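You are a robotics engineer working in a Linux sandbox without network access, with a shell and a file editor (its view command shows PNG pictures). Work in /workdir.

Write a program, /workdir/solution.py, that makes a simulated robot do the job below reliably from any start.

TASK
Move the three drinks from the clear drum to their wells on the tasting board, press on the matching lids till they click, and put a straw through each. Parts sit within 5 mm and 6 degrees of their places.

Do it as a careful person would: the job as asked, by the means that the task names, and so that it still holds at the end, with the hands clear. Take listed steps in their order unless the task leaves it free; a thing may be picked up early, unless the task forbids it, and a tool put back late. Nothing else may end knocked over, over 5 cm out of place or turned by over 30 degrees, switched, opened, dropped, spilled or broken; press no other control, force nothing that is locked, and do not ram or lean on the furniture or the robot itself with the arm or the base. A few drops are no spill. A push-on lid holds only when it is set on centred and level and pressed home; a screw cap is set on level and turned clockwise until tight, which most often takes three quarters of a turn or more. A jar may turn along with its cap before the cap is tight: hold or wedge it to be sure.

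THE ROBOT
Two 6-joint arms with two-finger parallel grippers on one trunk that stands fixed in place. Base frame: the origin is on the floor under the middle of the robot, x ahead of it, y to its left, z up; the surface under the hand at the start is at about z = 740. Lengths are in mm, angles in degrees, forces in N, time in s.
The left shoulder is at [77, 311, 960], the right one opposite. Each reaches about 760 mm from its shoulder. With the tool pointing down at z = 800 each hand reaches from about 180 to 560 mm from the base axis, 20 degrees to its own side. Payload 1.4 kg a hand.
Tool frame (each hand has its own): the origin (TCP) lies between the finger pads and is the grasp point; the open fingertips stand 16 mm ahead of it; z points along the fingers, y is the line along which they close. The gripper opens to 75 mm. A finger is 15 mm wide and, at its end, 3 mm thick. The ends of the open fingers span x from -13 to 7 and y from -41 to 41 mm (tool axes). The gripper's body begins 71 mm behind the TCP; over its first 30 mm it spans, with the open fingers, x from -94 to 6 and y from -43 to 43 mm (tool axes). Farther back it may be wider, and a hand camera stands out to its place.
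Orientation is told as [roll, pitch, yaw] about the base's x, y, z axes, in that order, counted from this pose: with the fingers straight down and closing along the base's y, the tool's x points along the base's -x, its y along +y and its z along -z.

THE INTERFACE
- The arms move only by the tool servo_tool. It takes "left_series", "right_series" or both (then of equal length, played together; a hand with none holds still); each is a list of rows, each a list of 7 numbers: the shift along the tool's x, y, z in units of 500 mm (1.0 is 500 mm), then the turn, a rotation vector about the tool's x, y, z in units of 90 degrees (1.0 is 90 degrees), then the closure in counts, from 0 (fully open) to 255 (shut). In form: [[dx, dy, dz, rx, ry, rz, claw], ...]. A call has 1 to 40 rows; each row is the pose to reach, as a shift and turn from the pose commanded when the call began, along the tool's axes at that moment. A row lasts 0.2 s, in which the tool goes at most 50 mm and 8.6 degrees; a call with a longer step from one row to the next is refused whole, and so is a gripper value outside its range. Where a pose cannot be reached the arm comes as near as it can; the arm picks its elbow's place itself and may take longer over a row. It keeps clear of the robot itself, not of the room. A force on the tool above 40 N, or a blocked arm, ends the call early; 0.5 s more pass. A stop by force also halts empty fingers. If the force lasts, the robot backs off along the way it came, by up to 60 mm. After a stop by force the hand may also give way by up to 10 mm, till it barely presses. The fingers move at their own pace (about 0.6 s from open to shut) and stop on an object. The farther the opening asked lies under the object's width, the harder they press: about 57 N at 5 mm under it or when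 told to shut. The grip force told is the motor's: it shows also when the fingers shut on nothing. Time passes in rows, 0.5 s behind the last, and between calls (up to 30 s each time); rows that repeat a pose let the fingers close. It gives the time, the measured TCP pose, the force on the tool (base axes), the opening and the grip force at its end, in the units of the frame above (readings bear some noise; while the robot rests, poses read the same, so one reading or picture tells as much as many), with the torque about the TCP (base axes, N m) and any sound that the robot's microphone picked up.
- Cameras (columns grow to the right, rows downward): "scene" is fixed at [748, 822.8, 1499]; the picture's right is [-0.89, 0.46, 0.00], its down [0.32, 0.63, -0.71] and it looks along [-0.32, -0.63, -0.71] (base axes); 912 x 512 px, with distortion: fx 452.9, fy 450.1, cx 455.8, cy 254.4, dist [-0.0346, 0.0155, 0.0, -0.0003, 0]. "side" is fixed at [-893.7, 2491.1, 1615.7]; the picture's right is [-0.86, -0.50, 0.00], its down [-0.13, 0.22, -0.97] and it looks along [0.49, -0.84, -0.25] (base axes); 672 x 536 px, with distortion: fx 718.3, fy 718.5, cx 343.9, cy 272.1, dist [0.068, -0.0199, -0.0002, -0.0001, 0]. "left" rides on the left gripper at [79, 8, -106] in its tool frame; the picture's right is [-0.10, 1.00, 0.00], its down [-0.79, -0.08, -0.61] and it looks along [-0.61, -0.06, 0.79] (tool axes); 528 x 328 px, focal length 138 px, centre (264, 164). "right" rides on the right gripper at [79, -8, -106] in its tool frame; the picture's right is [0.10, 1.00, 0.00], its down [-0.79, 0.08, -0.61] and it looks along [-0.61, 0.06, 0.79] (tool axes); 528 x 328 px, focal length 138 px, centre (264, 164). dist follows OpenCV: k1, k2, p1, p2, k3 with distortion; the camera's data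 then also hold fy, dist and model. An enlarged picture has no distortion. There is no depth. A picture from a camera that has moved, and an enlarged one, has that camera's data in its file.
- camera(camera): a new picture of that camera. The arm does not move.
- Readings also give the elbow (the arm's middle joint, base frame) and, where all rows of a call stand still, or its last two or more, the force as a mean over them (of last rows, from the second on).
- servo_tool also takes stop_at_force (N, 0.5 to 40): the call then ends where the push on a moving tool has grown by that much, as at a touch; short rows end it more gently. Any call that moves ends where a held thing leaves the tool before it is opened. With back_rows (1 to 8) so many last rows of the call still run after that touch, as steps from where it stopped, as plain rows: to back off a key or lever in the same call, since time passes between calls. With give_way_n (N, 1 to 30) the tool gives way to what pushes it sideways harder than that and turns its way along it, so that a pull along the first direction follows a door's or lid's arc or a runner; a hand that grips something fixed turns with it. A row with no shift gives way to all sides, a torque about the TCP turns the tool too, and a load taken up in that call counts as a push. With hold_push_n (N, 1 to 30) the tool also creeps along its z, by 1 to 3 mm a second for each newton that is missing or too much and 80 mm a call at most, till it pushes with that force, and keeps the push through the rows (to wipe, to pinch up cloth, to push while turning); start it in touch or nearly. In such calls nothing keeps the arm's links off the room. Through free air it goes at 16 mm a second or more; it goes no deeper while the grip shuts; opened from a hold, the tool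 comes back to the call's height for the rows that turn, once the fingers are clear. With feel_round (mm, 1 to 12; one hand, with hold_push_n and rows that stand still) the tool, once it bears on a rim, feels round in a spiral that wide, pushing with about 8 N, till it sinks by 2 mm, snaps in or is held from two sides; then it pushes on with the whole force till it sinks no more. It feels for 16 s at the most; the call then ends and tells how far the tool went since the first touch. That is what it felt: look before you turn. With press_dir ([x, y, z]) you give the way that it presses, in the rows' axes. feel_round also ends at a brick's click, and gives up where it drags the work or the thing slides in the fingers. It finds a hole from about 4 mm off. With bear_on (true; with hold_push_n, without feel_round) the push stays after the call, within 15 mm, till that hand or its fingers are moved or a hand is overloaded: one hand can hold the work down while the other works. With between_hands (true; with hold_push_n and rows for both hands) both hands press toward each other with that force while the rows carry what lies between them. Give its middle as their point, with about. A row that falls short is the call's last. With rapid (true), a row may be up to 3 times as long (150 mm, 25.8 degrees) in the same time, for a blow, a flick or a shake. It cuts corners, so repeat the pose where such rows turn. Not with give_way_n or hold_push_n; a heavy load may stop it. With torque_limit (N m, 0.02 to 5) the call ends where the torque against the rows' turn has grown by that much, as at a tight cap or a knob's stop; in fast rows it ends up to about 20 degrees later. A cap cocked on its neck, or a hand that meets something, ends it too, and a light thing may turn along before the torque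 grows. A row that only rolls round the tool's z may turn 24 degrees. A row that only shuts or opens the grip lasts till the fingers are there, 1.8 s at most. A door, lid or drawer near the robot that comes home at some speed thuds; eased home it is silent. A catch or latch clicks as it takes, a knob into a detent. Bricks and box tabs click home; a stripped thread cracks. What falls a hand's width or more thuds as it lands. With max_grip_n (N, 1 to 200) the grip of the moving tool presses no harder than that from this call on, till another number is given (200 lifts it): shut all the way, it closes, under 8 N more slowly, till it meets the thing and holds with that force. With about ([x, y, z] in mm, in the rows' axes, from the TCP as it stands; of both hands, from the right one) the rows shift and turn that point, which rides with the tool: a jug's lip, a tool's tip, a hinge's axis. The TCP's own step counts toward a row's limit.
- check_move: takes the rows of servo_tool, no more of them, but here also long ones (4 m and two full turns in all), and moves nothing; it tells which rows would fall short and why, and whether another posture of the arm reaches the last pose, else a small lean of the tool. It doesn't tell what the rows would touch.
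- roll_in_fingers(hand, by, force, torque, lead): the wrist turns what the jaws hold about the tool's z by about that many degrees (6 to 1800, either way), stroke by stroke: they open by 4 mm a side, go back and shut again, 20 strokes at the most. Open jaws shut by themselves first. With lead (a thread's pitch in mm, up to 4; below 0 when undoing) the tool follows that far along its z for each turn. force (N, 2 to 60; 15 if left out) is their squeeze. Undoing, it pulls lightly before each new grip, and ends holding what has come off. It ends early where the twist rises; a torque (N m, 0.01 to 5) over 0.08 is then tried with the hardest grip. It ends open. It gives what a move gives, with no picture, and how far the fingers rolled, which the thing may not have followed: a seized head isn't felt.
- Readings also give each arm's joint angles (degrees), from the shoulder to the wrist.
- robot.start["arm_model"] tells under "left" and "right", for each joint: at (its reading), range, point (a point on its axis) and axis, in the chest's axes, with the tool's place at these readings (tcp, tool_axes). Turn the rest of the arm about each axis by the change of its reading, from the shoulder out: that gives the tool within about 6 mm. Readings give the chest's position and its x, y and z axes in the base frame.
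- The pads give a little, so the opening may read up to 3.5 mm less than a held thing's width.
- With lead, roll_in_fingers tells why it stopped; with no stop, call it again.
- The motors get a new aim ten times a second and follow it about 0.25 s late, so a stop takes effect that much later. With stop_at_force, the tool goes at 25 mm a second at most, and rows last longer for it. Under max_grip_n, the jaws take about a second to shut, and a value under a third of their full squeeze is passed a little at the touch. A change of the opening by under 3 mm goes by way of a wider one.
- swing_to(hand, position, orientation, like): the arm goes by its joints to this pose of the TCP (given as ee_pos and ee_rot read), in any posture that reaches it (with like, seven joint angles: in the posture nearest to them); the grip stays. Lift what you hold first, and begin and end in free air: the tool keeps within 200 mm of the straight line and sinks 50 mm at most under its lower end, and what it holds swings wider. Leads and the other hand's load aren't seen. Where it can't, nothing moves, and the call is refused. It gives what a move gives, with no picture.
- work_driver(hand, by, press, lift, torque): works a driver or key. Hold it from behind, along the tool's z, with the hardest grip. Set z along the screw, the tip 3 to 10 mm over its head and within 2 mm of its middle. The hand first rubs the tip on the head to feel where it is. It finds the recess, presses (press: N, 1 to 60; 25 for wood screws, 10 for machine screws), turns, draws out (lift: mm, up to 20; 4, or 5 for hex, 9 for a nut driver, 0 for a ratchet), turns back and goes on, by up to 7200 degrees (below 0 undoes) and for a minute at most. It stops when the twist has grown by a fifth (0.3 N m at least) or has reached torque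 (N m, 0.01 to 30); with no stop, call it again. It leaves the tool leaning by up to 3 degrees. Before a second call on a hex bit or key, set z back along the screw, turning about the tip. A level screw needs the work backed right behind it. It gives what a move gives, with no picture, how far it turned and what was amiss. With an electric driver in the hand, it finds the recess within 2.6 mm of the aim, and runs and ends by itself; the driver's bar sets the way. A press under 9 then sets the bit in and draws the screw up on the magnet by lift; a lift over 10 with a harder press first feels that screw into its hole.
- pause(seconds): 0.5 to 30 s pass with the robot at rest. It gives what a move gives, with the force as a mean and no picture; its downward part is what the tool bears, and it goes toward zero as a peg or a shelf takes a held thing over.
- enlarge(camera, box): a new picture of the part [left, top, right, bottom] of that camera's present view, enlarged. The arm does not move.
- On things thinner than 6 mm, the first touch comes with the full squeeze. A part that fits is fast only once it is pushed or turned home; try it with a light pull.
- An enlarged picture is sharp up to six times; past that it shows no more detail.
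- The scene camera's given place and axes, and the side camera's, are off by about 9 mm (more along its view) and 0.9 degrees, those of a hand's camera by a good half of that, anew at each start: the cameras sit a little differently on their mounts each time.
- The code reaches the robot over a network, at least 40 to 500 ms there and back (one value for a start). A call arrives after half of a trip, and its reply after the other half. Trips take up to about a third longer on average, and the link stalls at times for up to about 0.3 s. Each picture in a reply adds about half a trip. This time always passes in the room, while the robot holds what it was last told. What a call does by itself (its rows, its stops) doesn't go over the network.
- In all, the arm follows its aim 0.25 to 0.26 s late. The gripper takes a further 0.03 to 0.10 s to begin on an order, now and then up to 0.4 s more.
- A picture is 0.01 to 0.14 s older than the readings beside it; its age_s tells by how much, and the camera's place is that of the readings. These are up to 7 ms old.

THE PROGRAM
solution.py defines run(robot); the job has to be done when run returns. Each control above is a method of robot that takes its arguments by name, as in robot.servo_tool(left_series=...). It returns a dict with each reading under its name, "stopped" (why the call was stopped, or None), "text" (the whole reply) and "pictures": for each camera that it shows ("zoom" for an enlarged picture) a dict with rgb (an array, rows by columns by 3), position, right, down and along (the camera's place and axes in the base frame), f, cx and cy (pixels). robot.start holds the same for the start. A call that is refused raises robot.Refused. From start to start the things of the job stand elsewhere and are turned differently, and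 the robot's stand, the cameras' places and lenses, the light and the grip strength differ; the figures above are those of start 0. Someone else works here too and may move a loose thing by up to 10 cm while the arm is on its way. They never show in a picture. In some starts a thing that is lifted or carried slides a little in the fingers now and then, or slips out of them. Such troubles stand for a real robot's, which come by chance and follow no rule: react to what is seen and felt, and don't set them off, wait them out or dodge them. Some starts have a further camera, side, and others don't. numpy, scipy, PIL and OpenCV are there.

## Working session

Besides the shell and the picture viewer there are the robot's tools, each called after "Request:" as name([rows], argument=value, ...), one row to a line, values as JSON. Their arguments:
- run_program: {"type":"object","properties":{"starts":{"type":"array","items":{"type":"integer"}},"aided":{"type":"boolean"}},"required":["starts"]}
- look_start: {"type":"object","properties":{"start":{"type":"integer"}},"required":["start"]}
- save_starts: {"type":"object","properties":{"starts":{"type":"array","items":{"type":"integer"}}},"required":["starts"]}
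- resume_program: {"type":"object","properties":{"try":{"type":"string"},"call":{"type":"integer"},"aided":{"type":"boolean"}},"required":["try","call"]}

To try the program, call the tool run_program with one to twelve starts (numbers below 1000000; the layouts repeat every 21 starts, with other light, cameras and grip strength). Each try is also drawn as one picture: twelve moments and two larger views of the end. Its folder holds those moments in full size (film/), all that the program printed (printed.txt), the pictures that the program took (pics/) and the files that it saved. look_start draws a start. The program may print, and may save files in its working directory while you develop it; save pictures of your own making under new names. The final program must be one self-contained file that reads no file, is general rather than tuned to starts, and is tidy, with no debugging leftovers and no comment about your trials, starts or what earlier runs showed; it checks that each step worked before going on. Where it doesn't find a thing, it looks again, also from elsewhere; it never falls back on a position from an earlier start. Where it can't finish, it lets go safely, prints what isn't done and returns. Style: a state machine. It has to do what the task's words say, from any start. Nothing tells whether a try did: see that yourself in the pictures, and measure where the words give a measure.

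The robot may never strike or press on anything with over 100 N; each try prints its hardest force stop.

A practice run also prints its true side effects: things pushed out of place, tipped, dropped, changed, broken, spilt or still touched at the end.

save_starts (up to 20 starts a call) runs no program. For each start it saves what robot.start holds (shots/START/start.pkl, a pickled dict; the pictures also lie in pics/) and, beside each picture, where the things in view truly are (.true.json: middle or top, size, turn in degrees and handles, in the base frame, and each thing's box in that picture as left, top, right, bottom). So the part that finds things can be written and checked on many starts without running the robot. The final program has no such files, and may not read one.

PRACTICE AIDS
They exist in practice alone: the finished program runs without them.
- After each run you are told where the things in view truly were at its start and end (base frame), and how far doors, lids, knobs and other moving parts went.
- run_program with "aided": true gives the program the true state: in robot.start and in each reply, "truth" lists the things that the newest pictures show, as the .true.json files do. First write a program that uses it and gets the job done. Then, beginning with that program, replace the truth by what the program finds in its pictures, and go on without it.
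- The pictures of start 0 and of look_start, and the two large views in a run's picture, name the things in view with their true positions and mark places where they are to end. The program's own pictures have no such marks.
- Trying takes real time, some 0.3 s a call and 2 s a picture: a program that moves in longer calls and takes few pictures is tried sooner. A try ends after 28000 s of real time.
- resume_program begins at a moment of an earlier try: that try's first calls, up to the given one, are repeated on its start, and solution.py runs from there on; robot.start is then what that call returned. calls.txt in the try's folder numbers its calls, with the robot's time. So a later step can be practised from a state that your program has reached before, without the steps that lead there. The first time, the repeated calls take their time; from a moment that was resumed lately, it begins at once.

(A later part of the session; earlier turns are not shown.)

Request:
run_program(starts=[6,7,10,0,3], aided=true)

```text
start 6: the program ran to its end; ended at 557 s after 423 calls; force stops 0; side effects: none; picture: runs/024_start6/film.png
truly, at the start (base frame, mm): tasting board middle [500.0, 50.0, 755.0], turned -156.0 degrees; cola taster cup middle [537.0, 374.0, 797.0], turned 143.0 degrees; black steel straw middle [530.0, -135.0, 816.0], turned -90.0 degrees; orange taster cup middle [407.0, 373.0, 797.0], turned 28.0 degrees; black steel straw middle [530.0, -180.0, 816.0], turned -90.0 degrees; lime taster cup middle [349.0, 275.0, 783.0], turned -90.0 degrees; black steel straw middle [530.0, -225.0, 816.0], turned -90.0 degrees; red taster lid middle [595.0, -248.0, 750.0], turned 3.0 degrees; orange taster lid middle [410.0, -141.0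, 750.0], turned 155.0 degrees; green taster lid middle [429.0, -250.0, 750.0], turned -179.0 degrees
truly, at the end (base frame, mm): tasting board middle [499.0, 50.0, 755.0], turned -156.0 degrees; cola taster cup middle [579.0, 77.0, 791.0], turned 110.0 degrees; black steel straw middle [579.0, 76.0, 822.0], turned -70.0 degrees; orange taster cup middle [504.0, 43.0, 791.0], turned -2.0 degrees; black steel straw middle [424.0, 6.0, 822.0], turned -63.0 degrees; lime taster cup middle [424.0, 7.0, 791.0], turned -115.0 degrees; black steel straw middle [504.0, 42.0, 822.0], turned -61.0 degrees; red taster lid middle [579.0, 77.0, 839.0], turned -40.0 degrees; orange taster lid middle [504.0, 43.0, 839.0], turned 176.0 degrees; green taster lid middle [424.0, 7.0, 839.0], turned -146.0 degrees
Done: three drinks in their wells, with lids and straws.

start 7: the program ran to its end; ended at 542 s after 390 calls; force stops 0; side effects: none; picture: runs/024_start7/film.png
truly, at the start (base frame, mm): tasting board middle [419.0, 39.0, 755.0], turned -84.0 degrees; cola taster cup middle [386.0, 410.0, 797.0], turned 88.0 degrees; black steel straw middle [430.0, -135.0, 816.0], turned -90.0 degrees; orange taster cup middle [416.0, 542.0, 783.0], turned -112.0 degrees; black steel straw middle [430.0, -180.0, 816.0], turned -90.0 degrees; lime taster cup middle [317.0, 231.0, 783.0], turned 75.0 degrees; black steel straw middle [430.0, -225.0, 816.0], turned -90.0 degrees; red taster lid middle [326.0, -310.0, 750.0], turned 3.0 degrees; orange taster lid middle [272.0, 41.0, 750.0], turned -8.0 degrees; green taster lid middle [528.0, -170.0, 750.0], turned 153.0 degrees; tasting leaflet middle [632.0, 120.0, 873.0], turned -95.0 degrees
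truly, at the end (base frame, mm): tasting board middle [419.0, 39.0, 755.0], turned -84.0 degrees; cola taster cup middle [418.0, 123.0, 791.0], turned 43.0 degrees; black steel straw middle [417.0, 124.0, 822.0], turned -67.0 degrees; orange taster cup middle [428.0, 39.0, 791.0], turned 118.0 degrees; black steel straw middle [427.0, 39.0, 822.0], turned -65.0 degrees; lime taster cup middle [436.0, -46.0, 791.0], turned 59.0 degrees; black steel straw middle [436.0, -46.0, 822.0], turned -68.0 degrees; red taster lid middle [418.0, 123.0, 839.0], turned 80.0 degrees; orange taster lid middle [428.0, 39.0, 839.0], turned -23.0 degrees; green taster lid middle [436.0, -46.0, 839.0], turned 132.0 degrees
Done: three drinks in their wells, with lids and straws.

start 10: the program ran to its end; ended at 476 s after 374 calls; force stops 0; side effects: none; picture: runs/024_start10/film.png
truly, at the start (base frame, mm): tasting board middle [370.0, 31.0, 755.0], turned 179.0 degrees; cola taster cup middle [211.0, 248.0, 783.0], turned -43.0 degrees; black steel straw middle [380.0, -135.0, 816.0], turned -90.0 degrees; orange taster cup middle [477.0, 292.0, 783.0], turned -39.0 degrees; black steel straw middle [380.0, -180.0, 816.0], turned -90.0 degrees; lime taster cup middle [337.0, 449.0, 797.0], turned -40.0 degrees; black steel straw middle [380.0, -225.0, 816.0], turned -90.0 degrees; red taster lid middle [297.0, -368.0, 750.0], turned -34.0 degrees; orange taster lid middle [279.0, -130.0, 750.0], turned 27.0 degrees; green taster lid middle [451.0, -178.0, 750.0], turned -93.0 degrees; tasting leaflet middle [664.0, 139.0, 873.0], turned -88.0 degrees
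truly, at the end (base frame, mm): tasting board middle [370.0, 31.0, 755.0], turned 179.0 degrees; cola taster cup middle [454.0, 18.0, 791.0], turned -99.0 degrees; black steel straw middle [455.0, 18.0, 822.0], turned -71.0 degrees; orange taster cup middle [368.0, 21.0, 791.0], turned -41.0 degrees; black steel straw middle [285.0, 24.0, 822.0], turned -52.0 degrees; lime taster cup middle [284.0, 23.0, 791.0], turned -134.0 degrees; black steel straw middle [368.0, 22.0, 822.0], turned -56.0 degrees; red taster lid middle [454.0, 18.0, 839.0], turned 61.0 degrees; orange taster lid middle [368.0, 21.0, 839.0], turned 22.0 degrees; green taster lid middle [284.0, 23.0, 839.0], turned -93.0 degrees
Done: three drinks in their wells, with lids and straws.

start 0: the program ran to its end; ended at 828 s after 547 calls; force stops 0; side effects: none; picture: runs/024_start0/film.png
truly, at the start (base frame, mm): tasting board middle [508.0, 176.0, 755.0], turned -178.0 degrees; cola taster cup middle [309.0, 227.0, 783.0], turned 50.0 degrees; black steel straw middle [480.0, -85.0, 816.0], turned -90.0 degrees; orange taster cup middle [521.0, 579.0, 783.0], turned -58.0 degrees; black steel straw middle [480.0, -130.0, 816.0], turned -90.0 degrees; lime taster cup middle [435.0, 405.0, 797.0], turned 63.0 degrees; black steel straw middle [480.0, -175.0, 816.0], turned -90.0 degrees; red taster lid middle [470.0, -240.0, 750.0], turned -49.0 degrees; orange taster lid middle [414.0, -45.0, 750.0], turned 154.0 degrees; green taster lid middle [363.0, -150.0, 750.0], turned -88.0 degrees
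truly, at the end (base frame, mm): tasting board middle [508.0, 176.0, 755.0], turned -178.0 degrees; cola taster cup middle [594.0, 172.0, 791.0], turned 53.0 degrees; black steel straw middle [593.0, 171.0, 822.0], turned -61.0 degrees; orange taster cup middle [508.0, 166.0, 791.0], turned -132.0 degrees; black steel straw middle [508.0, 167.0, 822.0], turned -61.0 degrees; lime taster cup middle [423.0, 165.0, 791.0], turned 25.0 degrees; black steel straw middle [422.0, 165.0, 822.0], turned -62.0 degrees; red taster lid middle [594.0, 172.0, 839.0], turned -32.0 degrees; orange taster lid middle [508.0, 166.0, 839.0], turned 170.0 degrees; green taster lid middle [423.0, 165.0, 839.0], turned -41.0 degrees
enter: the left hand does not settle
enter: the left hand does not settle
Done: three drinks in their wells, with lids and straws.

start 3: the program ran to its end; ended at 1161 s after 860 calls; force stops 0; side effects: none; picture: runs/024_start3/film.png
truly, at the start (base frame, mm): tasting board middle [576.0, -283.0, 755.0], turned 42.0 degrees; cola taster cup middle [761.0, 95.0, 797.0], turned 123.0 degrees; black steel straw middle [385.0, -364.0, 816.0], turned -135.0 degrees; orange taster cup middle [537.0, 37.0, 783.0], turned 12.0 degrees; black steel straw middle [354.0, -396.0, 816.0], turned -135.0 degrees; lime taster cup middle [491.0, -47.0, 783.0], turned 125.0 degrees; black steel straw middle [322.0, -428.0, 816.0], turned -135.0 degrees; red taster lid middle [274.0, -379.0, 750.0], turned -108.0 degrees; orange taster lid middle [382.0, -285.0, 750.0], turned 135.0 degrees; green taster lid middle [229.0, -493.0, 750.0], turned -71.0 degrees
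truly, at the end (base frame, mm): tasting board middle [576.0, -283.0, 755.0], turned 42.0 degrees; cola taster cup middle [505.0, -333.0, 791.0], turned 71.0 degrees; black steel straw middle [568.0, -277.0, 822.0], turned -122.0 degrees; orange taster cup middle [568.0, -276.0, 791.0], turned -16.0 degrees; black steel straw middle [451.0, -591.0, 743.0], turned 115.0 degrees; lime taster cup middle [634.0, -218.0, 791.0], turned 103.0 degrees; black steel straw middle [634.0, -218.0, 822.0], turned -100.0 degrees; red taster lid middle [505.0, -333.0, 839.0], turned -23.0 degrees; orange taster lid middle [568.0, -276.0, 839.0], turned 101.0 degrees; green taster lid middle [634.0, -218.0, 839.0], turned 26.0 degrees
enter: the green lid has not found its way in
enter: the straw has not found its way in
enter: the right hand does not settle
bring: there is no clear way for the right hand
enter: the straw has not found its way in
bring: there is no clear way for the right hand
bring: there is no clear way for the right hand
bring: there is no clear way for the right hand
sink: the right hand does not settle
enter: the straw has not found its way in
enter: the straw has not found its way in
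check: the straw does not sit as it should
Not done: the cola drink's straw.
```

```bash
cd /workdir && ls && wc -l src/*.py && cat build.sh sum.sh ctx.sh && cat src/p1_base.py
```

```text
__pycache__
build.sh
ctx.sh
dev
mont.py
pics
runs
shots
solution.py
src
start0
sum.sh
  221 src/p1_base.py
  209 src/p2_view.py
  249 src/p3_arm.py
  300 src/p4_scene.py
  188 src/p5_plan.py
  317 src/p6_job.py
 1484 total
#!/bin/bash
cd /workdir
if [ "$1" = final ]; then cat src/p[1-6]*.py | grep -v '#DEV' > solution.py; else cat src/p[1-6]*.py dev/trace.py > solution.py; fi
python3 -m py_compile solution.py && wc -l solution.py
#!/bin/bash
for d in /workdir/runs/$1_*; do echo "== $(basename $d): $(grep -c . $d/trace.txt) lines; $(grep '^REACH' $d/trace.txt | sed -E 's/.* ([a-z]+)->([a-z])[a-z]* (.)[a-z]* tilt ([0-9]+).*cost ([0-9.]+) final (.).*/\1-\2 \3\4 \5\6/' | sed 's/T$//; s/F$/*/; s/cup-/c/; s/lid-/l/; s/straw-/s/' | tr '\n' '|')"
grep -E 'TEXT|PRINT' $d/trace.txt | grep -v 'heard: snap$' | cut -c1-260; done
#!/bin/bash
# ctx.sh RUN k before after : lines round the k-th PRINT
n=$(grep -n '^PRINT' /workdir/runs/$1/trace.txt | sed -n "$2p" | cut -d: -f1); sed -n "$((n-$3)),$((n+${4:-1}))p" /workdir/runs/$1/trace.txt | cut -c1-190
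"""Sets up the tasting board: cups into their wells, lids pressed on, a straw through each.

Lengths are in mm, angles in degrees, forces in N. A pose is a 4 x 4 matrix.
"""
import collections
import contextlib
import itertools
import re

import cv2
import numpy as np
from scipy.ndimage import gaussian_filter1d

TABLE = 740.0
COLOURS = ("red", "orange", "green")
DRINKS = dict(zip(COLOURS, ("cola", "orange", "lime")))
SIDES = {"left": 1, "right": -1}
UP = np.array([0.0, 0.0, 1.0])

# Sizes of the parts. A part's frame has its origin in the middle of its underside.
BOARD_HALF, BOARD_TOP, WELL_FLOOR = (135.0, 50.0), 30.0, 8.0
WELLS = {colour: np.array([85.0 * (k - 1), 8.0, WELL_FLOOR]) for k, colour in enumerate(COLOURS)}
BLOCK_HALF, BLOCK_TOP = (70.0, 25.0), 50.0
BLOCK_HOLES = [np.array([x, 0.0, 6.0]) for x in (-45.0, 0.0, 45.0)]
CUP_TOP, LID_TOP, LID_FLANGE, STRAW_LENGTH = 86.0, 20.0, 7.5, 140.0
SLEEVE = (24.37, 33.2), (28.26, 75.6)  # radius and height of the edges of a cup's coloured band
CUP_SQUASH = 0.952  # how much of its width a cup keeps in the grip
LID_SEAT, STRAW_SEAT = 81.0, 4.0
DRUM_FLOOR, DRUM_RADIUS, DRUM_LOW, DRUM_HIGH = 14.0, 122.5, 50.0, 125.0
LEAFLET_HALF, LEAFLET_LENGTH, LEAFLET_LEAN = 210.0, 297.0, 27.0
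WALLS = np.array([370.0, 420.0])  # beside and behind the table, in the frame of the straws' block
FULL_OPENING = 75.0
WANDER = np.array([0.8, 0.8, 0.8, 0.2, 0.2, 0.2])


# ---------------------------------------------------------------- geometry

def rotation(vector):
    return cv2.Rodrigues(np.radians(np.asarray(vector, float)))[0]


def turn_of(matrix):
    """The rotation vector of a rotation or a pose."""
    m = matrix[:3, :3]
    axis = np.array([m[2, 1] - m[1, 2], m[0, 2] - m[2, 0], m[1, 0] - m[0, 1]]) / 2
    sine = np.linalg.norm(axis)
    return axis * np.degrees(np.arctan2(sine, (np.trace(m) - 1) / 2)) / max(sine, 1e-12)


def pose(place=(0, 0, 0), turn=(0, 0, 0)):
    out = np.eye(4)
    out[:3, :3], out[:3, 3] = rotation(turn), place
    return out


def inverse(a):
    out = np.eye(4)
    out[:3, :3], out[:3, 3] = a[:3, :3].T, -a[:3, :3].T @ a[:3, 3]
    return out


def carry(a, points):
    """The points of frame a, given in the frame that a stands in."""
    return np.asarray(points) @ a[:3, :3].T + a[:3, 3]


def shifted(a, by):
    out = a.copy()
    out[:3, 3] += by
    return out


def lean_of(a):
    """The angle between a frame's z axis and the vertical."""
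    return float(np.degrees(np.arccos(np.clip(a[2, 2], -1, 1))))


def tool_pose(place, yaw, tilt, point=(0, 0, 0)):
    """The tool with its own point at a place, its fingers tilted outward and closing level."""
    out = pose(turn=(0, 0, yaw)) @ pose(turn=(0, 180 - tilt, 0))
    return shifted(out, np.asarray(place) - carry(out, point))


def ramp(values, zero, one):
    return np.clip((values - zero) / (one - zero), 0, 1)


def wrap(angle):
    return (angle + 180) % 360 - 180


def grid(*ticks):
    return np.array(list(itertools.product(*ticks)), float)


def level_offsets(reach, step):
    ticks = np.arange(-round(reach / step), round(reach / step) + 1) * step
    offsets = grid(ticks, ticks, [0])
    return offsets[np.linalg.norm(offsets, axis=1) <= reach + step / 2]


def circles(*rings, count=64):
    """Points on circles round the z axis, each given as (radius, height)."""
    angle = np.linspace(0, 2 * np.pi, count, endpoint=False)
    return np.vstack([np.c_[r * np.cos(angle), r * np.sin(angle), np.full(count, z)] for r, z in rings])


def box_points(half, top):
    return grid(np.linspace(-half[0], half[0], 12), (-half[1], half[1]), (0, top))


def corner_gap(*excess):
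    """Signed distance to a solid, from the signed distances to its faces."""
    excess = np.array(excess)
    return np.linalg.norm(np.maximum(excess, 0), axis=0) + np.minimum(excess.max(0), 0)


def box_gap(p, half, top):
    return corner_gap(abs(p[..., 0]) - half[0], abs(p[..., 1]) - half[1], abs(p[..., 2] - top / 2) - top / 2)


def cone_gap(p, radii, heights):
    return corner_gap(np.hypot(p[..., 0], p[..., 1]) - np.interp(p[..., 2], heights, radii),
                      np.maximum(heights[0] - p[..., 2], p[..., 2] - heights[1]))


def drum_gap(p):
    wall = abs(np.hypot(p[..., 0], p[..., 1]) - DRUM_RADIUS) - 3
    return np.minimum.reduce([cone_gap(p, (128, 128), (0, DRUM_FLOOR)),
                              corner_gap(wall, p[..., 2] - DRUM_LOW),
                              corner_gap(wall, p[..., 2] - DRUM_HIGH, -p[..., 0] - 5)])


def leaflet_gap(p):
    q = p @ rotation((0, LEAFLET_LEAN, 0))
    return corner_gap(-q[..., 0], abs(q[..., 1]) - LEAFLET_HALF, q[..., 2] - LEAFLET_LENGTH, p[..., 0] - 195)


def trunk_gap(p):
    """The distance from the plate and the shoulders, as far as the robot keeps clear of them."""
    shoulders = corner_gap(np.hypot(p[..., 0] - 60, abs(p[..., 1]) - 300) - 52, p[..., 2] - 1010)
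    return np.minimum(corner_gap(p[..., 0] - 150, p[..., 2] - 860), shoulders)


# For each kind of thing: the signed distance to it, and its convex parts with their hues.
GAPS = {
    "board": lambda p: box_gap(p, BOARD_HALF, BOARD_TOP),
    "block": lambda p: box_gap(p, BLOCK_HALF, BLOCK_TOP),
    "cup": lambda p: cone_gap(p, (21, 30), (0, CUP_TOP)),
    "lid": lambda p: np.minimum(cone_gap(p, (32.5, 32.5), (0, LID_FLANGE)), cone_gap(p, (16.7, 16.7), (0, LID_TOP))),
    "straw": lambda p: cone_gap(p, (3.5, 3.5), (0, STRAW_LENGTH)),
    "drum": drum_gap,
    "leaflet": leaflet_gap,
}
PARTS = {
    "board": [(circles((32, BOARD_TOP - WELL_FLOOR)) + WELLS[c], c) for c in COLOURS]
             + [(box_points(BOARD_HALF, BOARD_TOP), "wood")],
    "block": [(box_points(BLOCK_HALF, BLOCK_TOP), "wood")],
    "cup": [(circles(*SLEEVE), None)],
    "lid": [(circles((32.5, 0), (32.5, 5.3), (31.3, LID_FLANGE)), None),
            (circles((16.6, LID_FLANGE), (16.6, LID_TOP)), None)],
    "straw": [(circles((3.5, 0), (3.5, STRAW_LENGTH), count=16), "black")],
}
# Points that show a hue (weight above 0) or lack it (below 0) from any side, and the turns to try.
PRINTS = {"red": [(183, 88), (397, 41), (318, 72), (181, 208), (305, 226), (263, 42)],
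          "green": [(240, 107), (321, 41), (373, 92), (242, 228), (381, 225), (186, 42)],
          "wood": [(211, 98), (345, 82), (211, 218), (342, 226), (75, 115), (200, 245)]}
MARKS = {
    "board": [(circles((28.5, BOARD_TOP - WELL_FLOOR), count=6) + WELLS[c], c, 0.4) for c in ("red", "green")]
             + [(grid((-126, -42, 42, 126), (-41, 41), [BOARD_TOP]), "wood", 0.5),
                (grid((-100, 0, 100), (-75, 75), [15]), "wood", -0.5)],
    "block": [(grid((-62, -22, 22, 62), (-18, 18), [45]), "wood", 0.6),
              (np.vstack([grid((-45, 45), (-55, 55), [25]), grid((-100, 100), [0], [25])]), "wood", -0.6),
              (grid((-45, 0, 45), [0], (90, 130)), "grey", 0.5),
              (grid((-67, -22, 22, 67), [0], [120]), "grey", -0.5)],
    "cup": [(circles((24, 42), (26, 68), count=10), None, 1.3), (circles((46, 55), count=10), None, -1.3)],
    "lid": [(circles((12, LID_TOP), (28, 6), (29, 4), count=10), None, 1), (circles((41, 3), count=10), None, -1)],
    "straw": [(grid([0], [0], (70, 100, 130)), "grey", 1), (circles((14, 110), count=6), "grey", -1)],
    "drum": [(circles((127, 6), count=40), "grey", 2), (circles((141, 2), (112, DRUM_FLOOR), count=40), "grey", -2)],
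    "leaflet": [(np.array([(0, LEAFLET_HALF - u, LEAFLET_LENGTH - v) for u, v in spots]) @ rotation((0, -LEAFLET_LEAN, 0)),
                 hue, 0.4) for hue, spots in PRINTS.items()],
}
TURNS = {"board": np.arange(0, 360, 6), "block": np.arange(-180, 0, 7.5), "leaflet": np.arange(-75, 76, 3)}
# The height at which a loose part is gripped, and the point of the tool that goes there.
GRIP_HEIGHT = {"cup": CUP_TOP, "lid": 15.0, "straw": 127.0}
GRIP_POINT = {"cup": (-4, 0, -6), "lid": (2, 0, 10), "straw": (-1, 0, 4)}


def fingertip(opening, side):
    """The corners of a finger's end, in the tool's frame."""
    corners = [(6.5, 14, 2.6), (5.9, 15.4, 2.6), (4.5, 16, 2.6), (-5, 16, 2.6), (-6.5, 15, 2.6), (6.5, -8, 6.6), (-26, -8, 5.7)]
    return np.array([(x, side * (opening / 2 + y), z) for x, z, thick in corners for y in (0.1, thick)])


def hand_balls(opening, hand):
    """Balls (x, y, z, radius) that fill the hand, in the tool's frame. The last four are its camera."""
    balls = []
    for z in (14.5, 9, 3, -3, -10, -18, -27, -37, -48, -60):
        radius = np.interp(z, (-52, -8, 16), (12, 3.3, 1.3))
        back = np.interp(z, (-48, -36, -24, -8, 16), (-96, -59, -42, -26, -6.5))
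        for x in np.linspace(back + radius, 6.5 - radius, 3 if z > 5 else 5):
            balls += [(x, side * (opening / 2 + radius), z, radius) for side in (-1, 1)]
    balls += [(x, y, -81, 18) for x in (-79, -56, -32, -9) for y in (-36, -12, 12, 36)]
    balls += [(-45, 0, z, 33) for z in (-115, -145, -175)]
    balls += [(-70, -43, -170, 42), (-95, 0, -170, 42), (-70, 43, -170, 42)]
    return np.array(balls + [(0, 0, -120, 14), (28, 0, -120, 14), (56, 5 * hand, -120, 14), (88, 9 * hand, -120, 20)])


class Thing:
    """A thing of the scene. Its pose is kept in the tool that holds it, in the thing it sits in, or in the world."""

    def __init__(self, kind, name, colour=None):
        self.kind, self.name, self.colour = kind, name, colour
        self.parts = [(points, hue or colour) for points, hue in PARTS.get(kind, [])]
        self.marks = [(points, hue or colour, weight) for points, hue, weight in MARKS.get(kind, [])]
        self.pivot = UP * GRIP_HEIGHT.get(kind, 0)
        self.anchor = self.holder = self.base = None

    def stack(self):
        """The thing and all that it rests on."""
        return [self, *(self.base.stack() if self.base else [])]
```

```bash
cd /workdir && cat src/p3_arm.py
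```

```text
# ---------------------------------------------------------------- arms

LINKS = np.array([(60, 300, 960), (20, 0, 0), (0, 0, 264), (-60, 0, 245), (0, 0, 74), (0, 0, 0), (44, 0, 166.3)])
AXES = np.eye(3)[[2, 1, 1, 1, 0, 2]]
# The joints' ranges for planning, and for the aims: an aim beyond its range would shift the commanded pose.
LIMITS = np.array([(-135, -80, 28, -84, -80, -112), (135, 110, 166, 84, 80, 112)], float)
AIM_LIMITS = np.array([(-146, -86, 22, -86.7, -86, -116), (146, 116, 173, 86.7, 86, 116)])
STIFFNESS = np.radians([80e3, 80e3, 80e3, 10e3, 10e3, 10e3])
# How far a joint's aim leads it against its friction: when it bears nothing, and more for each N m on it.
FRICTION, FRICTION_PER_LOAD, LEAD_PER_LOAD = np.array([0.45, 0.55, 0.5, 1.25, 1.05, 0.85]), 0.135, -0.045
# A tap of one row begins to move a joint at a multiple of its friction, and moves it by a share of the rest.
TAP_ONSET, TAP_GAIN = 1.5, 0.6
# How far a joint truly lies from its reading for each N m of weight on it.
SAG = np.array([0, 0.07, 0.2, 0.2, 0, 0])
MASSES = (0, 1.5, 1.0, 0.45, 0.4, 0.7)


class Trouble(Exception):
    """A step did not go as planned."""


def link_poses(side, joints):
    """The frames of the six joints and, last, of the tool."""
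    out = [np.eye(4)]
    for link, turn in zip(LINKS * (1, side, 1), [*(AXES * np.asarray(joints)[:, None]), (0, 0, 0)]):
        out.append(out[-1] @ pose(link, turn))
    return np.array(out[1:])


def joints_for(side, tools):
    """The joint angles for tool poses; a pose out of reach gives an elbow angle beyond its limit."""
    wrist = tools[..., :3, 3] - tools[..., :3, :3] @ LINKS[6] - LINKS[0] * (1, side, 1)
    yaw = np.arctan2(wrist[..., 1], wrist[..., 0])
    cos, sin = np.cos(yaw)[..., None], np.sin(yaw)[..., None]
    out, across = cos * tools[..., 0, :] + sin * tools[..., 1, :], cos * tools[..., 1, :] - sin * tools[..., 0, :]
    pitch = np.arctan2(out[..., 2], tools[..., 2, 2]) % (2 * np.pi)
    offset, upper, fore, hand = np.linalg.norm(LINKS[1:5], axis=1)
    x = np.hypot(wrist[..., 0], wrist[..., 1]) - offset - hand * np.sin(pitch)
    z = wrist[..., 2] - hand * np.cos(pitch)
    bend = np.arccos(np.clip((x * x + z * z - upper ** 2 - fore ** 2) / (2 * upper * fore), -1, 1))
    shoulder = np.arctan2(x, z) - np.arctan2(fore * np.sin(bend), upper + fore * np.cos(bend))
    elbow = bend - np.arctan2(LINKS[3, 0], LINKS[3, 2])
    return np.degrees(np.stack([yaw, shoulder, elbow, pitch - shoulder - elbow,
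                                -np.arcsin(np.clip(across[..., 2], -1, 1)),
                                np.arctan2(across[..., 0], across[..., 1])], axis=-1))


def joint_room(joints):
    return np.minimum(joints - LIMITS[0], LIMITS[1] - joints).min(-1)


def levers(links, point):
    """How a point that rides on the arm moves for each radian of each joint."""
    return np.cross(np.einsum("kij,kj->ki", links[:6, :3, :3], AXES), point - links[:6, :3, 3])


def loads(links):
    """The torque, in N m, that the arm's weight puts on each joint."""
    middles = (links[:-1, :3, 3] + links[1:, :3, 3]) / 2
    return -0.00981 * sum(mass * levers(links, middles[k])[:, 2] * (np.arange(6) <= k) for k, mass in enumerate(MASSES))


class Arm:
    """Drives one soft arm and keeps the estimate of where its tool truly is."""

    def __init__(self, robot, name, belief):
        self.robot, self.name, self.side, self.belief = robot, name, SIDES[name], belief
        spreads = {"base": [6, 6, 5, 0.3, 0.3, 0.3], "zero": [1.4] * 6, "sag": [0, 0.05, 0.1, 0.2, 0.2, 0],
                   "wander": WANDER}
        self.keys = [(name, part) for part in spreads]
        for part, spread in spreads.items():
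            belief.reset((name, part), spread)
        self.joints = np.zeros(6)
        self.read(robot.start)
        self.aim = self.joints.copy()
        self.extra_lead, self.extra_tap = np.zeros((2, 6)), np.zeros((2, 6))  # learnt, for each way of each joint
        self.claw = 0.0
        self.weight = 0.0
        self.clicked = False

    def read(self, reply):
        roll, pitch, yaw = reply[self.name + "_ee_rot"]
        told = pose(reply[self.name + "_ee_pos"], (0, 0, yaw))
        for turn in ((0, pitch, 0), (roll, 0, 0), (0, 180, 0)):
            told = told @ pose(turn=turn)
        dials = np.array(reply[self.name + "_joint angles"])[[0, 1, 3, 4, 5, 6]] - (0, 0, 0, 0, 90, 0)
        dials[[0, 4, 5]] *= -self.side
        joints = np.clip((joints_for(self.side, told) + dials) / 2, dials - 0.04, dials + 0.04)
        keep = np.exp(-0.02 - np.linalg.norm(joints - self.joints) / 25)
        self.belief.fade((self.name, "wander"), keep, WANDER * np.sqrt(1 - keep ** 2))
        self.joints, self.links = joints, link_poses(self.side, joints)
        self.load = loads(self.links)
        self.opening = reply[self.name + "_grip_width"]
        self.reply = reply

    def stance(self):
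        """A function that gives, from the belief's mean, the true pose of the tool as it stands now."""
        joints, load = self.joints, self.load
        base, zero, sag, wander = self.keys

        def tool(mean=None):
            true = joints + self.belief.get(zero, mean) + (SAG + self.belief.get(sag, mean)) * load
            return self.belief.pose(base, mean) @ link_poses(self.side, true)[-1] @ self.belief.pose(wander, mean)
        return tool

    def tool(self):
        return self.stance()()

    def solve(self, tools):
        """The readings at which the tool truly stands at these poses."""
        back = inverse(self.belief.pose(self.keys[0]))
        return joints_for(self.side, back @ tools) - joints_for(self.side, back @ self.tool()) + self.joints

    def series(self, aims):
        """The argument of a call that has these joint aims for its rows."""
        back = inverse(link_poses(self.side, self.aim)[-1])
        steps = [back @ link_poses(self.side, aim)[-1] for aim in aims]
        return {self.name + "_series": [np.r_[step[:3, 3] / 500, turn_of(step) / 90, self.claw].tolist() for step in steps]}

    def reached(self, tools):
        """How many of these poses, one after the other, the robot says it would reach."""
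        short = re.search(r"fall short: rows? (\d+)", self.robot.check_move(**self.series(self.solve(tools)))["text"])
        return int(short[1]) - 1 if short else len(tools)

    def send(self, aims, **options):
        """Plays joint aims as rows, halving the steps that are too long for a row."""
        rows, waiting = [self.aim], list(np.clip(aims, *AIM_LIMITS))
        while waiting:
            step = inverse(link_poses(self.side, rows[-1])[-1]) @ link_poses(self.side, waiting[0])[-1]
            if np.linalg.norm(step[:3, 3]) > 49 or np.linalg.norm(turn_of(step)) > 8.4:
                waiting.insert(0, (waiting[0] + rows[-1]) / 2)
            else:
                rows.append(waiting.pop(0))
        for first in range(1, len(rows), 40):
            batch = rows[first:first + 40]
            self.read(self.robot.servo_tool(**self.series(batch), **options))
            self.aim = batch[-1]
            self.clicked |= any(sound in self.reply["text"] for sound in ("click", "snap"))
            if self.reply["stopped"]:
                self.aim = self.joints
                raise Trouble(self.reply["stopped"])

    def reset_aim(self):
        """Makes the measured pose the commanded one, which a row that falls short shifts unseen."""
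        joints, (place, turn, like) = self.joints, (self.reply[self.name + key] for key in ("_ee_pos", "_ee_rot", "_joint angles"))
        with contextlib.suppress(self.robot.Refused):
            self.read(self.robot.swing_to(hand=self.name, position=place, orientation=turn, like=like))
            self.aim = joints

    def levers(self, point):
        return levers(self.links, carry(self.links[-1], point))

    def resting(self, joints):
        """The aims that hold the joints unstrained at these readings, and the friction there."""
        links = link_poses(self.side, joints)
        load = loads(links)
        aims = joints + LEAD_PER_LOAD * load + self.weight * levers(links, links[-1, :3, 3])[:, 2] / STIFFNESS
        return aims, FRICTION + FRICTION_PER_LOAD * abs(load)

    def follow(self, path, free=True):
        """Takes the joints along a path of readings, leading each against its friction, and lets them rest."""
        aims, last, way, travel = [], self.joints, np.zeros(6), np.zeros(6)
        for joints in path:
            step = np.where(abs(joints - last) > 0.05, joints - last, 0)
            travel = np.where(step * way < 0, 0, travel) + abs(step)
            way = np.where(step != 0, np.sign(step), way)
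            for place in [last + step] if aims else [last, last + step]:
                rest, friction = self.resting(place)
                aims.append(rest + way * (friction + np.where(way < 0, *self.extra_lead)))
            last = last + step
        self.send([*aims, aims[-1], aims[-1], self.resting(last)[0]])
        if free and abs(last - self.joints).max() > 2:
            self.reset_aim()
            return
        short = np.clip((last - self.joints) * way, -0.6, 0.6) * (travel > 0.8) * free
        self.extra_lead = np.clip(self.extra_lead + 0.25 * short * [way < 0, way > 0], -0.6, 1)
        self.extra_tap *= np.where(travel > 3, 0.8, 1)

    def tap(self, step):
        """Moves joints by less than they would jump under a steady pull."""
        before, way = self.joints, np.sign(step)
        rest, friction = self.resting(before)
        self.send([rest, rest + way * (TAP_ONSET * friction + np.where(way < 0, *self.extra_tap)) + step / TAP_GAIN, rest])
        short = abs(step) - (self.joints - before) * way
        self.extra_tap = np.clip(self.extra_tap + short * [way < 0, way > 0], -1.5, 1.5)

    def glide(self, tool, free=True):
        """A straight, slow move."""
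        start = self.tool()
        shift, turn = tool[:3, 3] - start[:3, 3], turn_of(inverse(start) @ tool)
        shares = np.linspace(0, 1, 2 + int(max(np.linalg.norm(shift) / 9, np.linalg.norm(turn) / 3)))[1:]
        self.follow(self.solve(np.array([shifted(start @ pose(turn=k * turn), k * shift) for k in shares])), free)

    def poise(self, tool, point, height, slack):
        """Brings a point of the tool to a height from which the shoulder alone can lower it to its goal.

        Tells whether it was there already, within the slack.
        """
        goal = self.solve(tool)
        links = link_poses(self.side, goal)
        goal[1] += np.degrees(height / levers(links, carry(links[-1], point))[1, 2])
        for count in range(9):
            step, effect = goal - self.joints, np.radians(self.levers(point))
            effect[:, :2] -= np.outer(effect[:, 2], effect[1, :2] / effect[1, 2])
            miss, fine = step @ effect, np.zeros(6)
            lean = np.hypot(step[1:4].sum() - miss[2] / effect[1, 2], step[4])
            if count == 0 and max(np.linalg.norm(miss[:2]), abs(miss[2]) - 2, lean - 0.8) < slack:
                return True
            if np.linalg.norm(miss) > 6 or lean > 1.3 + 0.3 * count:
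                self.follow(np.linspace(self.joints, goal, 2 + int(abs(step).max() / 1.5))[1:])
                continue
            if abs(miss[2]) > 2.5:
                fine[1] = miss[2] / effect[1, 2]
            elif np.linalg.norm(miss[:2]) > 0.55:
                across = 0 if abs(miss @ effect[0]) > 2.2 * np.linalg.norm(effect[0]) else 4
                fine[[3, across]] = np.linalg.solve(effect[[3, across], :2].T, miss[:2])
                fine *= abs(fine) * np.linalg.norm(effect[:, :2], axis=1) > 0.3
            if not fine.any():
                break
            self.tap(fine)
        return False

    def lower(self, point, depth):
        """Lowers a point of the tool by the shoulder alone, while friction holds the other joints."""
        step = np.eye(6)[1] * np.degrees(-depth / self.levers(point)[1, 2])
        self.follow(np.linspace(self.joints, self.joints + step, 2 + int(abs(depth) / 5))[1:], free=False)

    def touch_down(self, point, height):
        """Lowers a point of the tool onto what lies about this far under it."""
        floor = carry(self.tool(), point)[2] - height
        for _ in range(3):
            before = carry(self.tool(), point)[2]
            self.lower(point, max(before - floor, 0) + 3)
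            after = carry(self.tool(), point)[2]
            if after < floor + 0.5 or after > before - 0.5:
                break

    def press(self, force, point):
        """Pushes down on what a point of the tool already touches, and eases off again."""
        rest, friction = self.resting(self.joints)
        lead = -force * self.levers(point)[:, 2] / STIFFNESS
        shares = [0.15, 0.3, 0.45, 0.6, 0.8, 1, 1, 1, 0.6, 0.3]
        self.send([*(rest + friction * (0, 1, 0.4, 0, 0, 0) + share * lead for share in shares), rest])

    def grip(self, opening, force=200):
        self.claw = float(np.clip(255 * (1 - opening / FULL_OPENING), 0, 255))
        self.send([self.resting(self.joints)[0]] * (4 if opening else 8), max_grip_n=force)
```

```bash
cd /workdir && cat src/p6_job.py
```

```text
# ---------------------------------------------------------------- the job

# For each loose part: the opening that holds it, the grip's force, its weight, and how loosely its pose in the
# fingers is known.
HELD_OPENING = {"cup": 55.5, "lid": 32.0, "straw": 6.0}
SQUEEZE = {"cup": 20, "lid": 40, "straw": 40}
WEIGHT = {"cup": 1.2, "lid": 0.1, "straw": 0.1}
IN_HAND = {"cup": [2, 1, 3, 2, 5, 0], "lid": [2, 1, 2, 2, 5, 0], "straw": [0.7, 0.7, 3, 2, 5, 0]}
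# How high a part sits over the floor of its well.
SEAT = {"cup": 0.0, "lid": LID_SEAT, "straw": STRAW_SEAT}
# For each thing that takes a part: how far its mouth lies over that part's seat.
MOUTH = {"board": BOARD_TOP - WELL_FLOOR, "cup": CUP_TOP - LID_SEAT, "lid": LID_SEAT + LID_TOP - STRAW_SEAT,
         "block": BLOCK_TOP - BLOCK_HOLES[0][2]}
# Where the left hand's camera looks over the table from: the tool's place, yaw and tilt.
LOOKOUTS = [((370, 130, 1060), -8, 38), ((400, 400, 1050), 15, 35), ((480, 200, 1040), -20, 50), ((300, 200, 1040), -20, 10)]
TRIES = 6


class Job:
    """The state machine. Each state is a method that does one step, checks it and returns the next state."""

    def __init__(self, robot):
        self.robot, self.scene = robot, Scene(robot)
        self.planner = Planner(self.scene)
        self.calibrated = set()
        self.placed = {}
        self.failures = collections.Counter()
        self.move = self.colour = None

    def run(self):
        state = self.survey
        while state:
            try:
                state = state()
            except (Trouble, self.robot.Refused) as trouble:
                print(f"{state.__name__}: {trouble}")
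                self.note_trouble()  #DEV
                thing = self.move and self.move.thing
                self.failures[thing] += 1
                state = self.recover if self.failures[thing] < 2 * TRIES else None
        self.report()

    # ---- what the states share

    def travel(self, arm, goal, thing=None):
        tools = self.planner.route(arm, arm.tool(), goal, arm.opening, thing, self.move.tilt if thing else 0, need=2)
        if tools is None:
            raise Trouble(f"there is no clear way for the {arm.name} hand")
        arm.follow(arm.solve(tools))

    def rest(self, arm):
        if np.linalg.norm((arm.tool() - rest_pose(arm))[:3, 3]) > 40:
            self.travel(arm, rest_pose(arm))

    def seat(self, kind, colour):
        """Where a part's underside belongs, and the thing that it goes on."""
        scene = self.scene
        if kind == "cup":
            return carry(scene.where(scene.board), WELLS[colour]), scene.board
        under = (scene.cups if kind == "lid" else scene.lids)[colour]
        return scene.where(under)[:3, 3] + UP * (SEAT[kind] - SEAT[under.kind]), under

    def target(self):
        """Where the present move ends, and on what; on nothing means on the table."""
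        if self.move.final:
            return self.seat(self.move.thing.kind, self.colour)
        return self.move.target, self.scene.block if self.move.thing.kind == "straw" else None

    def offset(self):
        """Where the part's underside is, from its target."""
        return self.scene.where(self.move.thing)[:3, 3] - self.target()[0]

    def grip_goal(self, height=0.0):
        """The tool pose at a height over the grip on the part, and the point of the tool that grips."""
        move, thing = self.move, self.move.thing
        place = carry(self.scene.where(thing), thing.pivot) - thing.pivot
        return grip_pose(thing, place, move.pick_yaw, move.tilt, height), GRIP_POINT[thing.kind]

    def held_goal(self, height=0.0):
        """The tool pose that holds the part upright at a height over its target, and the part's foot in the tool."""
        move = self.move
        tool, part = move.arm.tool(), self.scene.where(move.thing)
        foot = (inverse(tool) @ part)[:3, 3]
        goal = pose(turn=np.degrees(np.cross(part[:3, 2], UP))) @ tool
        goal = pose(turn=UP * wrap(move.place_yaw - np.degrees(np.arctan2(-goal[0, 1], goal[1, 1])))) @ goal
        return shifted(goal, self.target()[0] + UP * height - carry(goal, foot)), foot

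    def holding(self):
        return abs(self.move.arm.opening - HELD_OPENING[self.move.thing.kind]) < 4

    def watch(self, things, overhead=False):
        """Looks at things from the hand, and from overhead too if that is asked for or the hand misses one.

        Returns those that are missing: in view, but not seen.
        """
        scene = self.scene
        seen = [scene.look(scene.cameras[self.move.arm], things)]
        if overhead or not all(map(seen[0].get, things)):
            seen.append(scene.look(scene.overhead, things))
        return {thing for thing in seen[0] if {result[thing] for result in seen} - {None} == {False}}

    def watch_part(self, *others, afresh=False, overhead=False):
        """Looks at the part, which has to be there. Afresh, it allows that the part has slid in the fingers."""
        thing = self.move.thing
        if afresh:
            self.scene.belief.reset(thing, IN_HAND[thing.kind])
        missing = self.watch([*others, thing], overhead)
        if thing in missing or thing.holder and not self.holding():
            raise Trouble(f"the {thing.name} is not where it should be")
        for other in others:
            if missing >= set(other.stack()):
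                raise Trouble(f"the {other.name} is not where it should be")

    def close_in(self, look, aim, height, slack):
        """Looks and corrects till the tool is poised at a height over the pose that aim gives. Returns its height."""
        arm = self.move.arm
        for count in range(8):
            look()
            goal, point = aim()
            if arm.poise(goal, point, height, slack + 0.2 * count):
                return carry(arm.tool(), point)[2] - carry(goal, point)[2]
        raise Trouble(f"the {arm.name} hand does not settle")

    def report(self):
        missing = [f"the {DRINKS[colour]} drink's {kind}" for kind in SEAT for colour in COLOURS if (kind, colour) not in self.placed]
        print(f"Not done: {', '.join(missing)}." if missing else "Done: three drinks in their wells, with lids and straws.")

    # ---- states

    def survey(self):
        """Looks over the table from several places and finds all that is not known."""
        scene, self.move = self.scene, None
        views = [] if scene.known() else [scene.view(camera) for camera in scene.cameras.values()]

        def look_from(arm):
            if arm not in self.calibrated and scene.calibrate(arm):
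                self.calibrated.add(arm)
            views.append(scene.view(scene.cameras[arm]))
        for arm in scene.arms:
            self.rest(arm)
            look_from(arm)
        views.insert(0, scene.view(scene.overhead, grid((150, 850), (-550, 650), (TABLE, 900))))
        for place, yaw, tilt in LOOKOUTS:
            for arm in scene.arms:
                self.travel(arm, tool_pose(np.multiply(place, (1, arm.side, 1)), yaw * arm.side, tilt))
                look_from(arm)
                self.rest(arm)
            if scene.complete(views) and len(self.calibrated) == len(scene.arms):
                break
        return self.choose if {scene.board, scene.block} <= set(scene.known()) else self.finish

    def choose(self):
        """Plans the next move: all cups, then all lids, then all straws, and of each the far one first."""
        scene, self.move = self.scene, None
        for arm in scene.arms:
            self.rest(arm)
        for under, kind in zip([None, *SEAT], SEAT):
            seats = {colour: self.seat(kind, colour)[0] for colour in COLOURS
                     if (kind, colour) not in self.placed and (not under or (under, colour) in self.placed)}
            options = []
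            for colour in sorted(seats, key=lambda colour: -np.linalg.norm(seats[colour])):
                moves = [self.planner.plan(thing, seats[colour]) for thing in scene.known(*self.placed.values())
                         if thing.kind == kind and thing.colour in (None, colour) and self.failures[thing] < TRIES]
                options += [(move, colour) for move in moves if move]
                if any(move.cost < 8 for move, _ in options):
                    break
            if options:
                self.move, self.colour = min(options, key=lambda option: option[0].cost)
                return self.reach
        return self.finish

    def reach(self):
        """Takes the open hand over the part, and plans anew if anything has been moved meanwhile."""
        arm, thing = self.move.arm, self.move.thing
        arm.reset_aim()
        if abs(arm.opening - OPENING[thing.kind]) > 3:
            arm.grip(OPENING[thing.kind])
        self.travel(arm, self.grip_goal(HOVER[thing.kind])[0])
        return self.choose if self.scene.review(arm) else self.grasp

    def grasp(self):
        """Lowers the fingers round the part, shuts them and lifts it."""
        scene, arm, thing = self.scene, self.move.arm, self.move.thing
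        stop = 6.0 if thing.kind == "lid" else 0.0
        for height in (HOVER[thing.kind] - 15, stop):
            self.watch_part()
            arm.glide(self.grip_goal(height)[0])
        height = self.close_in(lambda: self.watch([thing]), self.grip_goal, stop, 1.3)
        if stop:
            arm.touch_down(GRIP_POINT[thing.kind], height)
            self.watch([thing])
        arm.grip(0, SQUEEZE[thing.kind])
        if not self.holding():
            raise Trouble(f"the fingers missed the {thing.name}")
        tool = arm.tool()
        middle = carry(tool, carry(inverse(tool) @ scene.where(thing), thing.pivot) * (1, 0, 1))
        scene.put(thing, pose(middle - thing.pivot, UP * self.move.pick_yaw), IN_HAND[thing.kind], holder=arm)
        arm.weight, arm.clicked = WEIGHT[thing.kind], False
        arm.glide(shifted(tool, UP * LIFT[thing.kind]), free=False)
        self.watch_part()
        return self.bring

    def bring(self):
        """Carries the part over its target, and goes on to the target's new place if that has been moved."""
        arm, thing = self.move.arm, self.move.thing
        self.travel(arm, self.held_goal(ENTRY[thing.kind])[0], thing)
        if self.scene.review(arm):
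            return self.redirect
        return self.enter if self.target()[1] and self.failures[thing] < TRIES + 3 else self.put_aside

    def redirect(self):
        """Plans the way on for the part in the hand: to its seat, or aside once it has failed too often."""
        thing = self.move.thing
        self.move = self.planner.onward(self.move, self.seat(thing.kind, self.colour)[0] if self.failures[thing] < TRIES else None)
        return self.bring

    def put_aside(self):
        arm = self.move.arm
        arm.glide(self.held_goal(6)[0])
        arm.touch_down(self.held_goal()[1], self.offset()[2] + 1)
        return self.let_go

    def enter(self):
        """Lines the part up and lowers it into the mouth of what it goes on."""
        arm, thing, support = self.move.arm, self.move.thing, self.target()[1]
        mouth, lid = MOUTH[support.kind], thing.kind == "lid"
        height = self.close_in(lambda: self.watch_part(support, afresh=True, overhead=True), lambda: self.held_goal(mouth - 1), 10, 0.9)
        if lid:
            arm.touch_down(self.held_goal()[1], height)
        else:
            arm.lower(self.held_goal()[1], height + 8)
        self.watch_part(support, overhead=True)
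        aside, above = np.linalg.norm(self.offset()[:2]), self.offset()[2] - mouth
        if not (arm.clicked or aside < 2.8 and above < 2 if lid else aside < 4.5 and above < -2.5):
            raise Trouble(f"the {thing.name} has not found its way in")
        return self.press if lid else self.sink

    def sink(self):
        """Takes a cup or a straw down to its seat, centred."""
        arm, thing, support = self.move.arm, self.move.thing, self.target()[1]
        arm.glide(self.held_goal(4)[0], free=False)
        height = self.close_in(lambda: self.watch_part(support), self.held_goal, 4, 1.3)
        arm.touch_down(self.held_goal()[1], height)
        self.watch_part(support)
        if self.offset()[2] > 3.5:
            raise Trouble(f"the {thing.name} has not gone all the way down")
        return self.let_go

    def press(self):
        """Presses the lid, harder each time, till it clicks."""
        arm = self.move.arm
        for force in (6, 18, 24, 30):
            if not arm.clicked:
                arm.press(force, self.held_goal()[1])
        if not arm.clicked:
            raise Trouble(f"the {self.move.thing.name} has not clicked")
        return self.let_go

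    def let_go(self):
        """Opens the fingers and lifts them off. A lid that has clicked is never pulled at again."""
        arm, thing = self.move.arm, self.move.thing
        place, support = self.target()
        if arm.clicked and thing.kind == "lid":
            self.placed["lid", self.colour] = thing
        self.scene.put(thing, pose(place + self.offset() * (1, 1, 0)), [2, 2, 2, 2, 2, 0], base=support)
        arm.weight = 0.0
        arm.grip(OPENING[thing.kind])
        arm.glide(shifted(arm.tool(), UP * HOVER[thing.kind]))
        return self.check

    def check(self):
        """Measures, with the hand clear, whether the part sits at its target."""
        scene, thing = self.scene, self.move.thing
        seen = [scene.look(scene.cameras[self.move.arm], thing.stack()[:2])[thing]]
        self.rest(self.move.arm)
        seen.append(scene.look(scene.overhead, thing.stack())[thing])
        part, (place, support) = scene.where(thing), self.target()
        miss = carry(part, thing.pivot / 2) - thing.pivot / 2 - place
        self.note_check(thing, miss, lean_of(part))  #DEV
        if not any(seen) or self.move.final and (np.linalg.norm(miss) > 4.5 or lean_of(part) > 5):
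            raise Trouble(f"the {thing.name} does not sit as it should")
        scene.put(thing, pose(place + miss * (1, 1, 0)), [0.6, 0.6, 0.3, 0.2, 0.2, 0], base=support)
        if self.move.final:
            self.placed[thing.kind, self.colour] = thing
        else:
            self.failures[thing] += 1
        return self.choose

    def recover(self):
        """Backs the hand off. A part that is still held is brought again; any other is sought and fetched anew."""
        if not self.move:
            return self.survey
        scene, arm, thing = self.scene, self.move.arm, self.move.thing
        if thing.holder and thing.kind == "lid" and arm.clicked:
            return self.let_go
        if thing.holder and self.holding():
            arm.glide(shifted(arm.tool(), UP * np.clip(ENTRY[thing.kind] - self.offset()[2], 0, ENTRY[thing.kind])), free=False)
            scene.belief.reset(thing, 2 * np.array(IN_HAND[thing.kind]))
            self.watch([thing])
            scene.put(thing, scene.where(thing), IN_HAND[thing.kind], holder=arm)
            return self.redirect
        arm.weight = 0.0
        arm.grip(OPENING[thing.kind])
        self.rest(arm)
        if thing.holder or not thing.base:
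            thing.anchor = thing.holder = None
        return self.survey

    def finish(self):
        for arm in self.scene.arms:
            self.rest(arm)


def run(robot):
    Job(robot).run()
```

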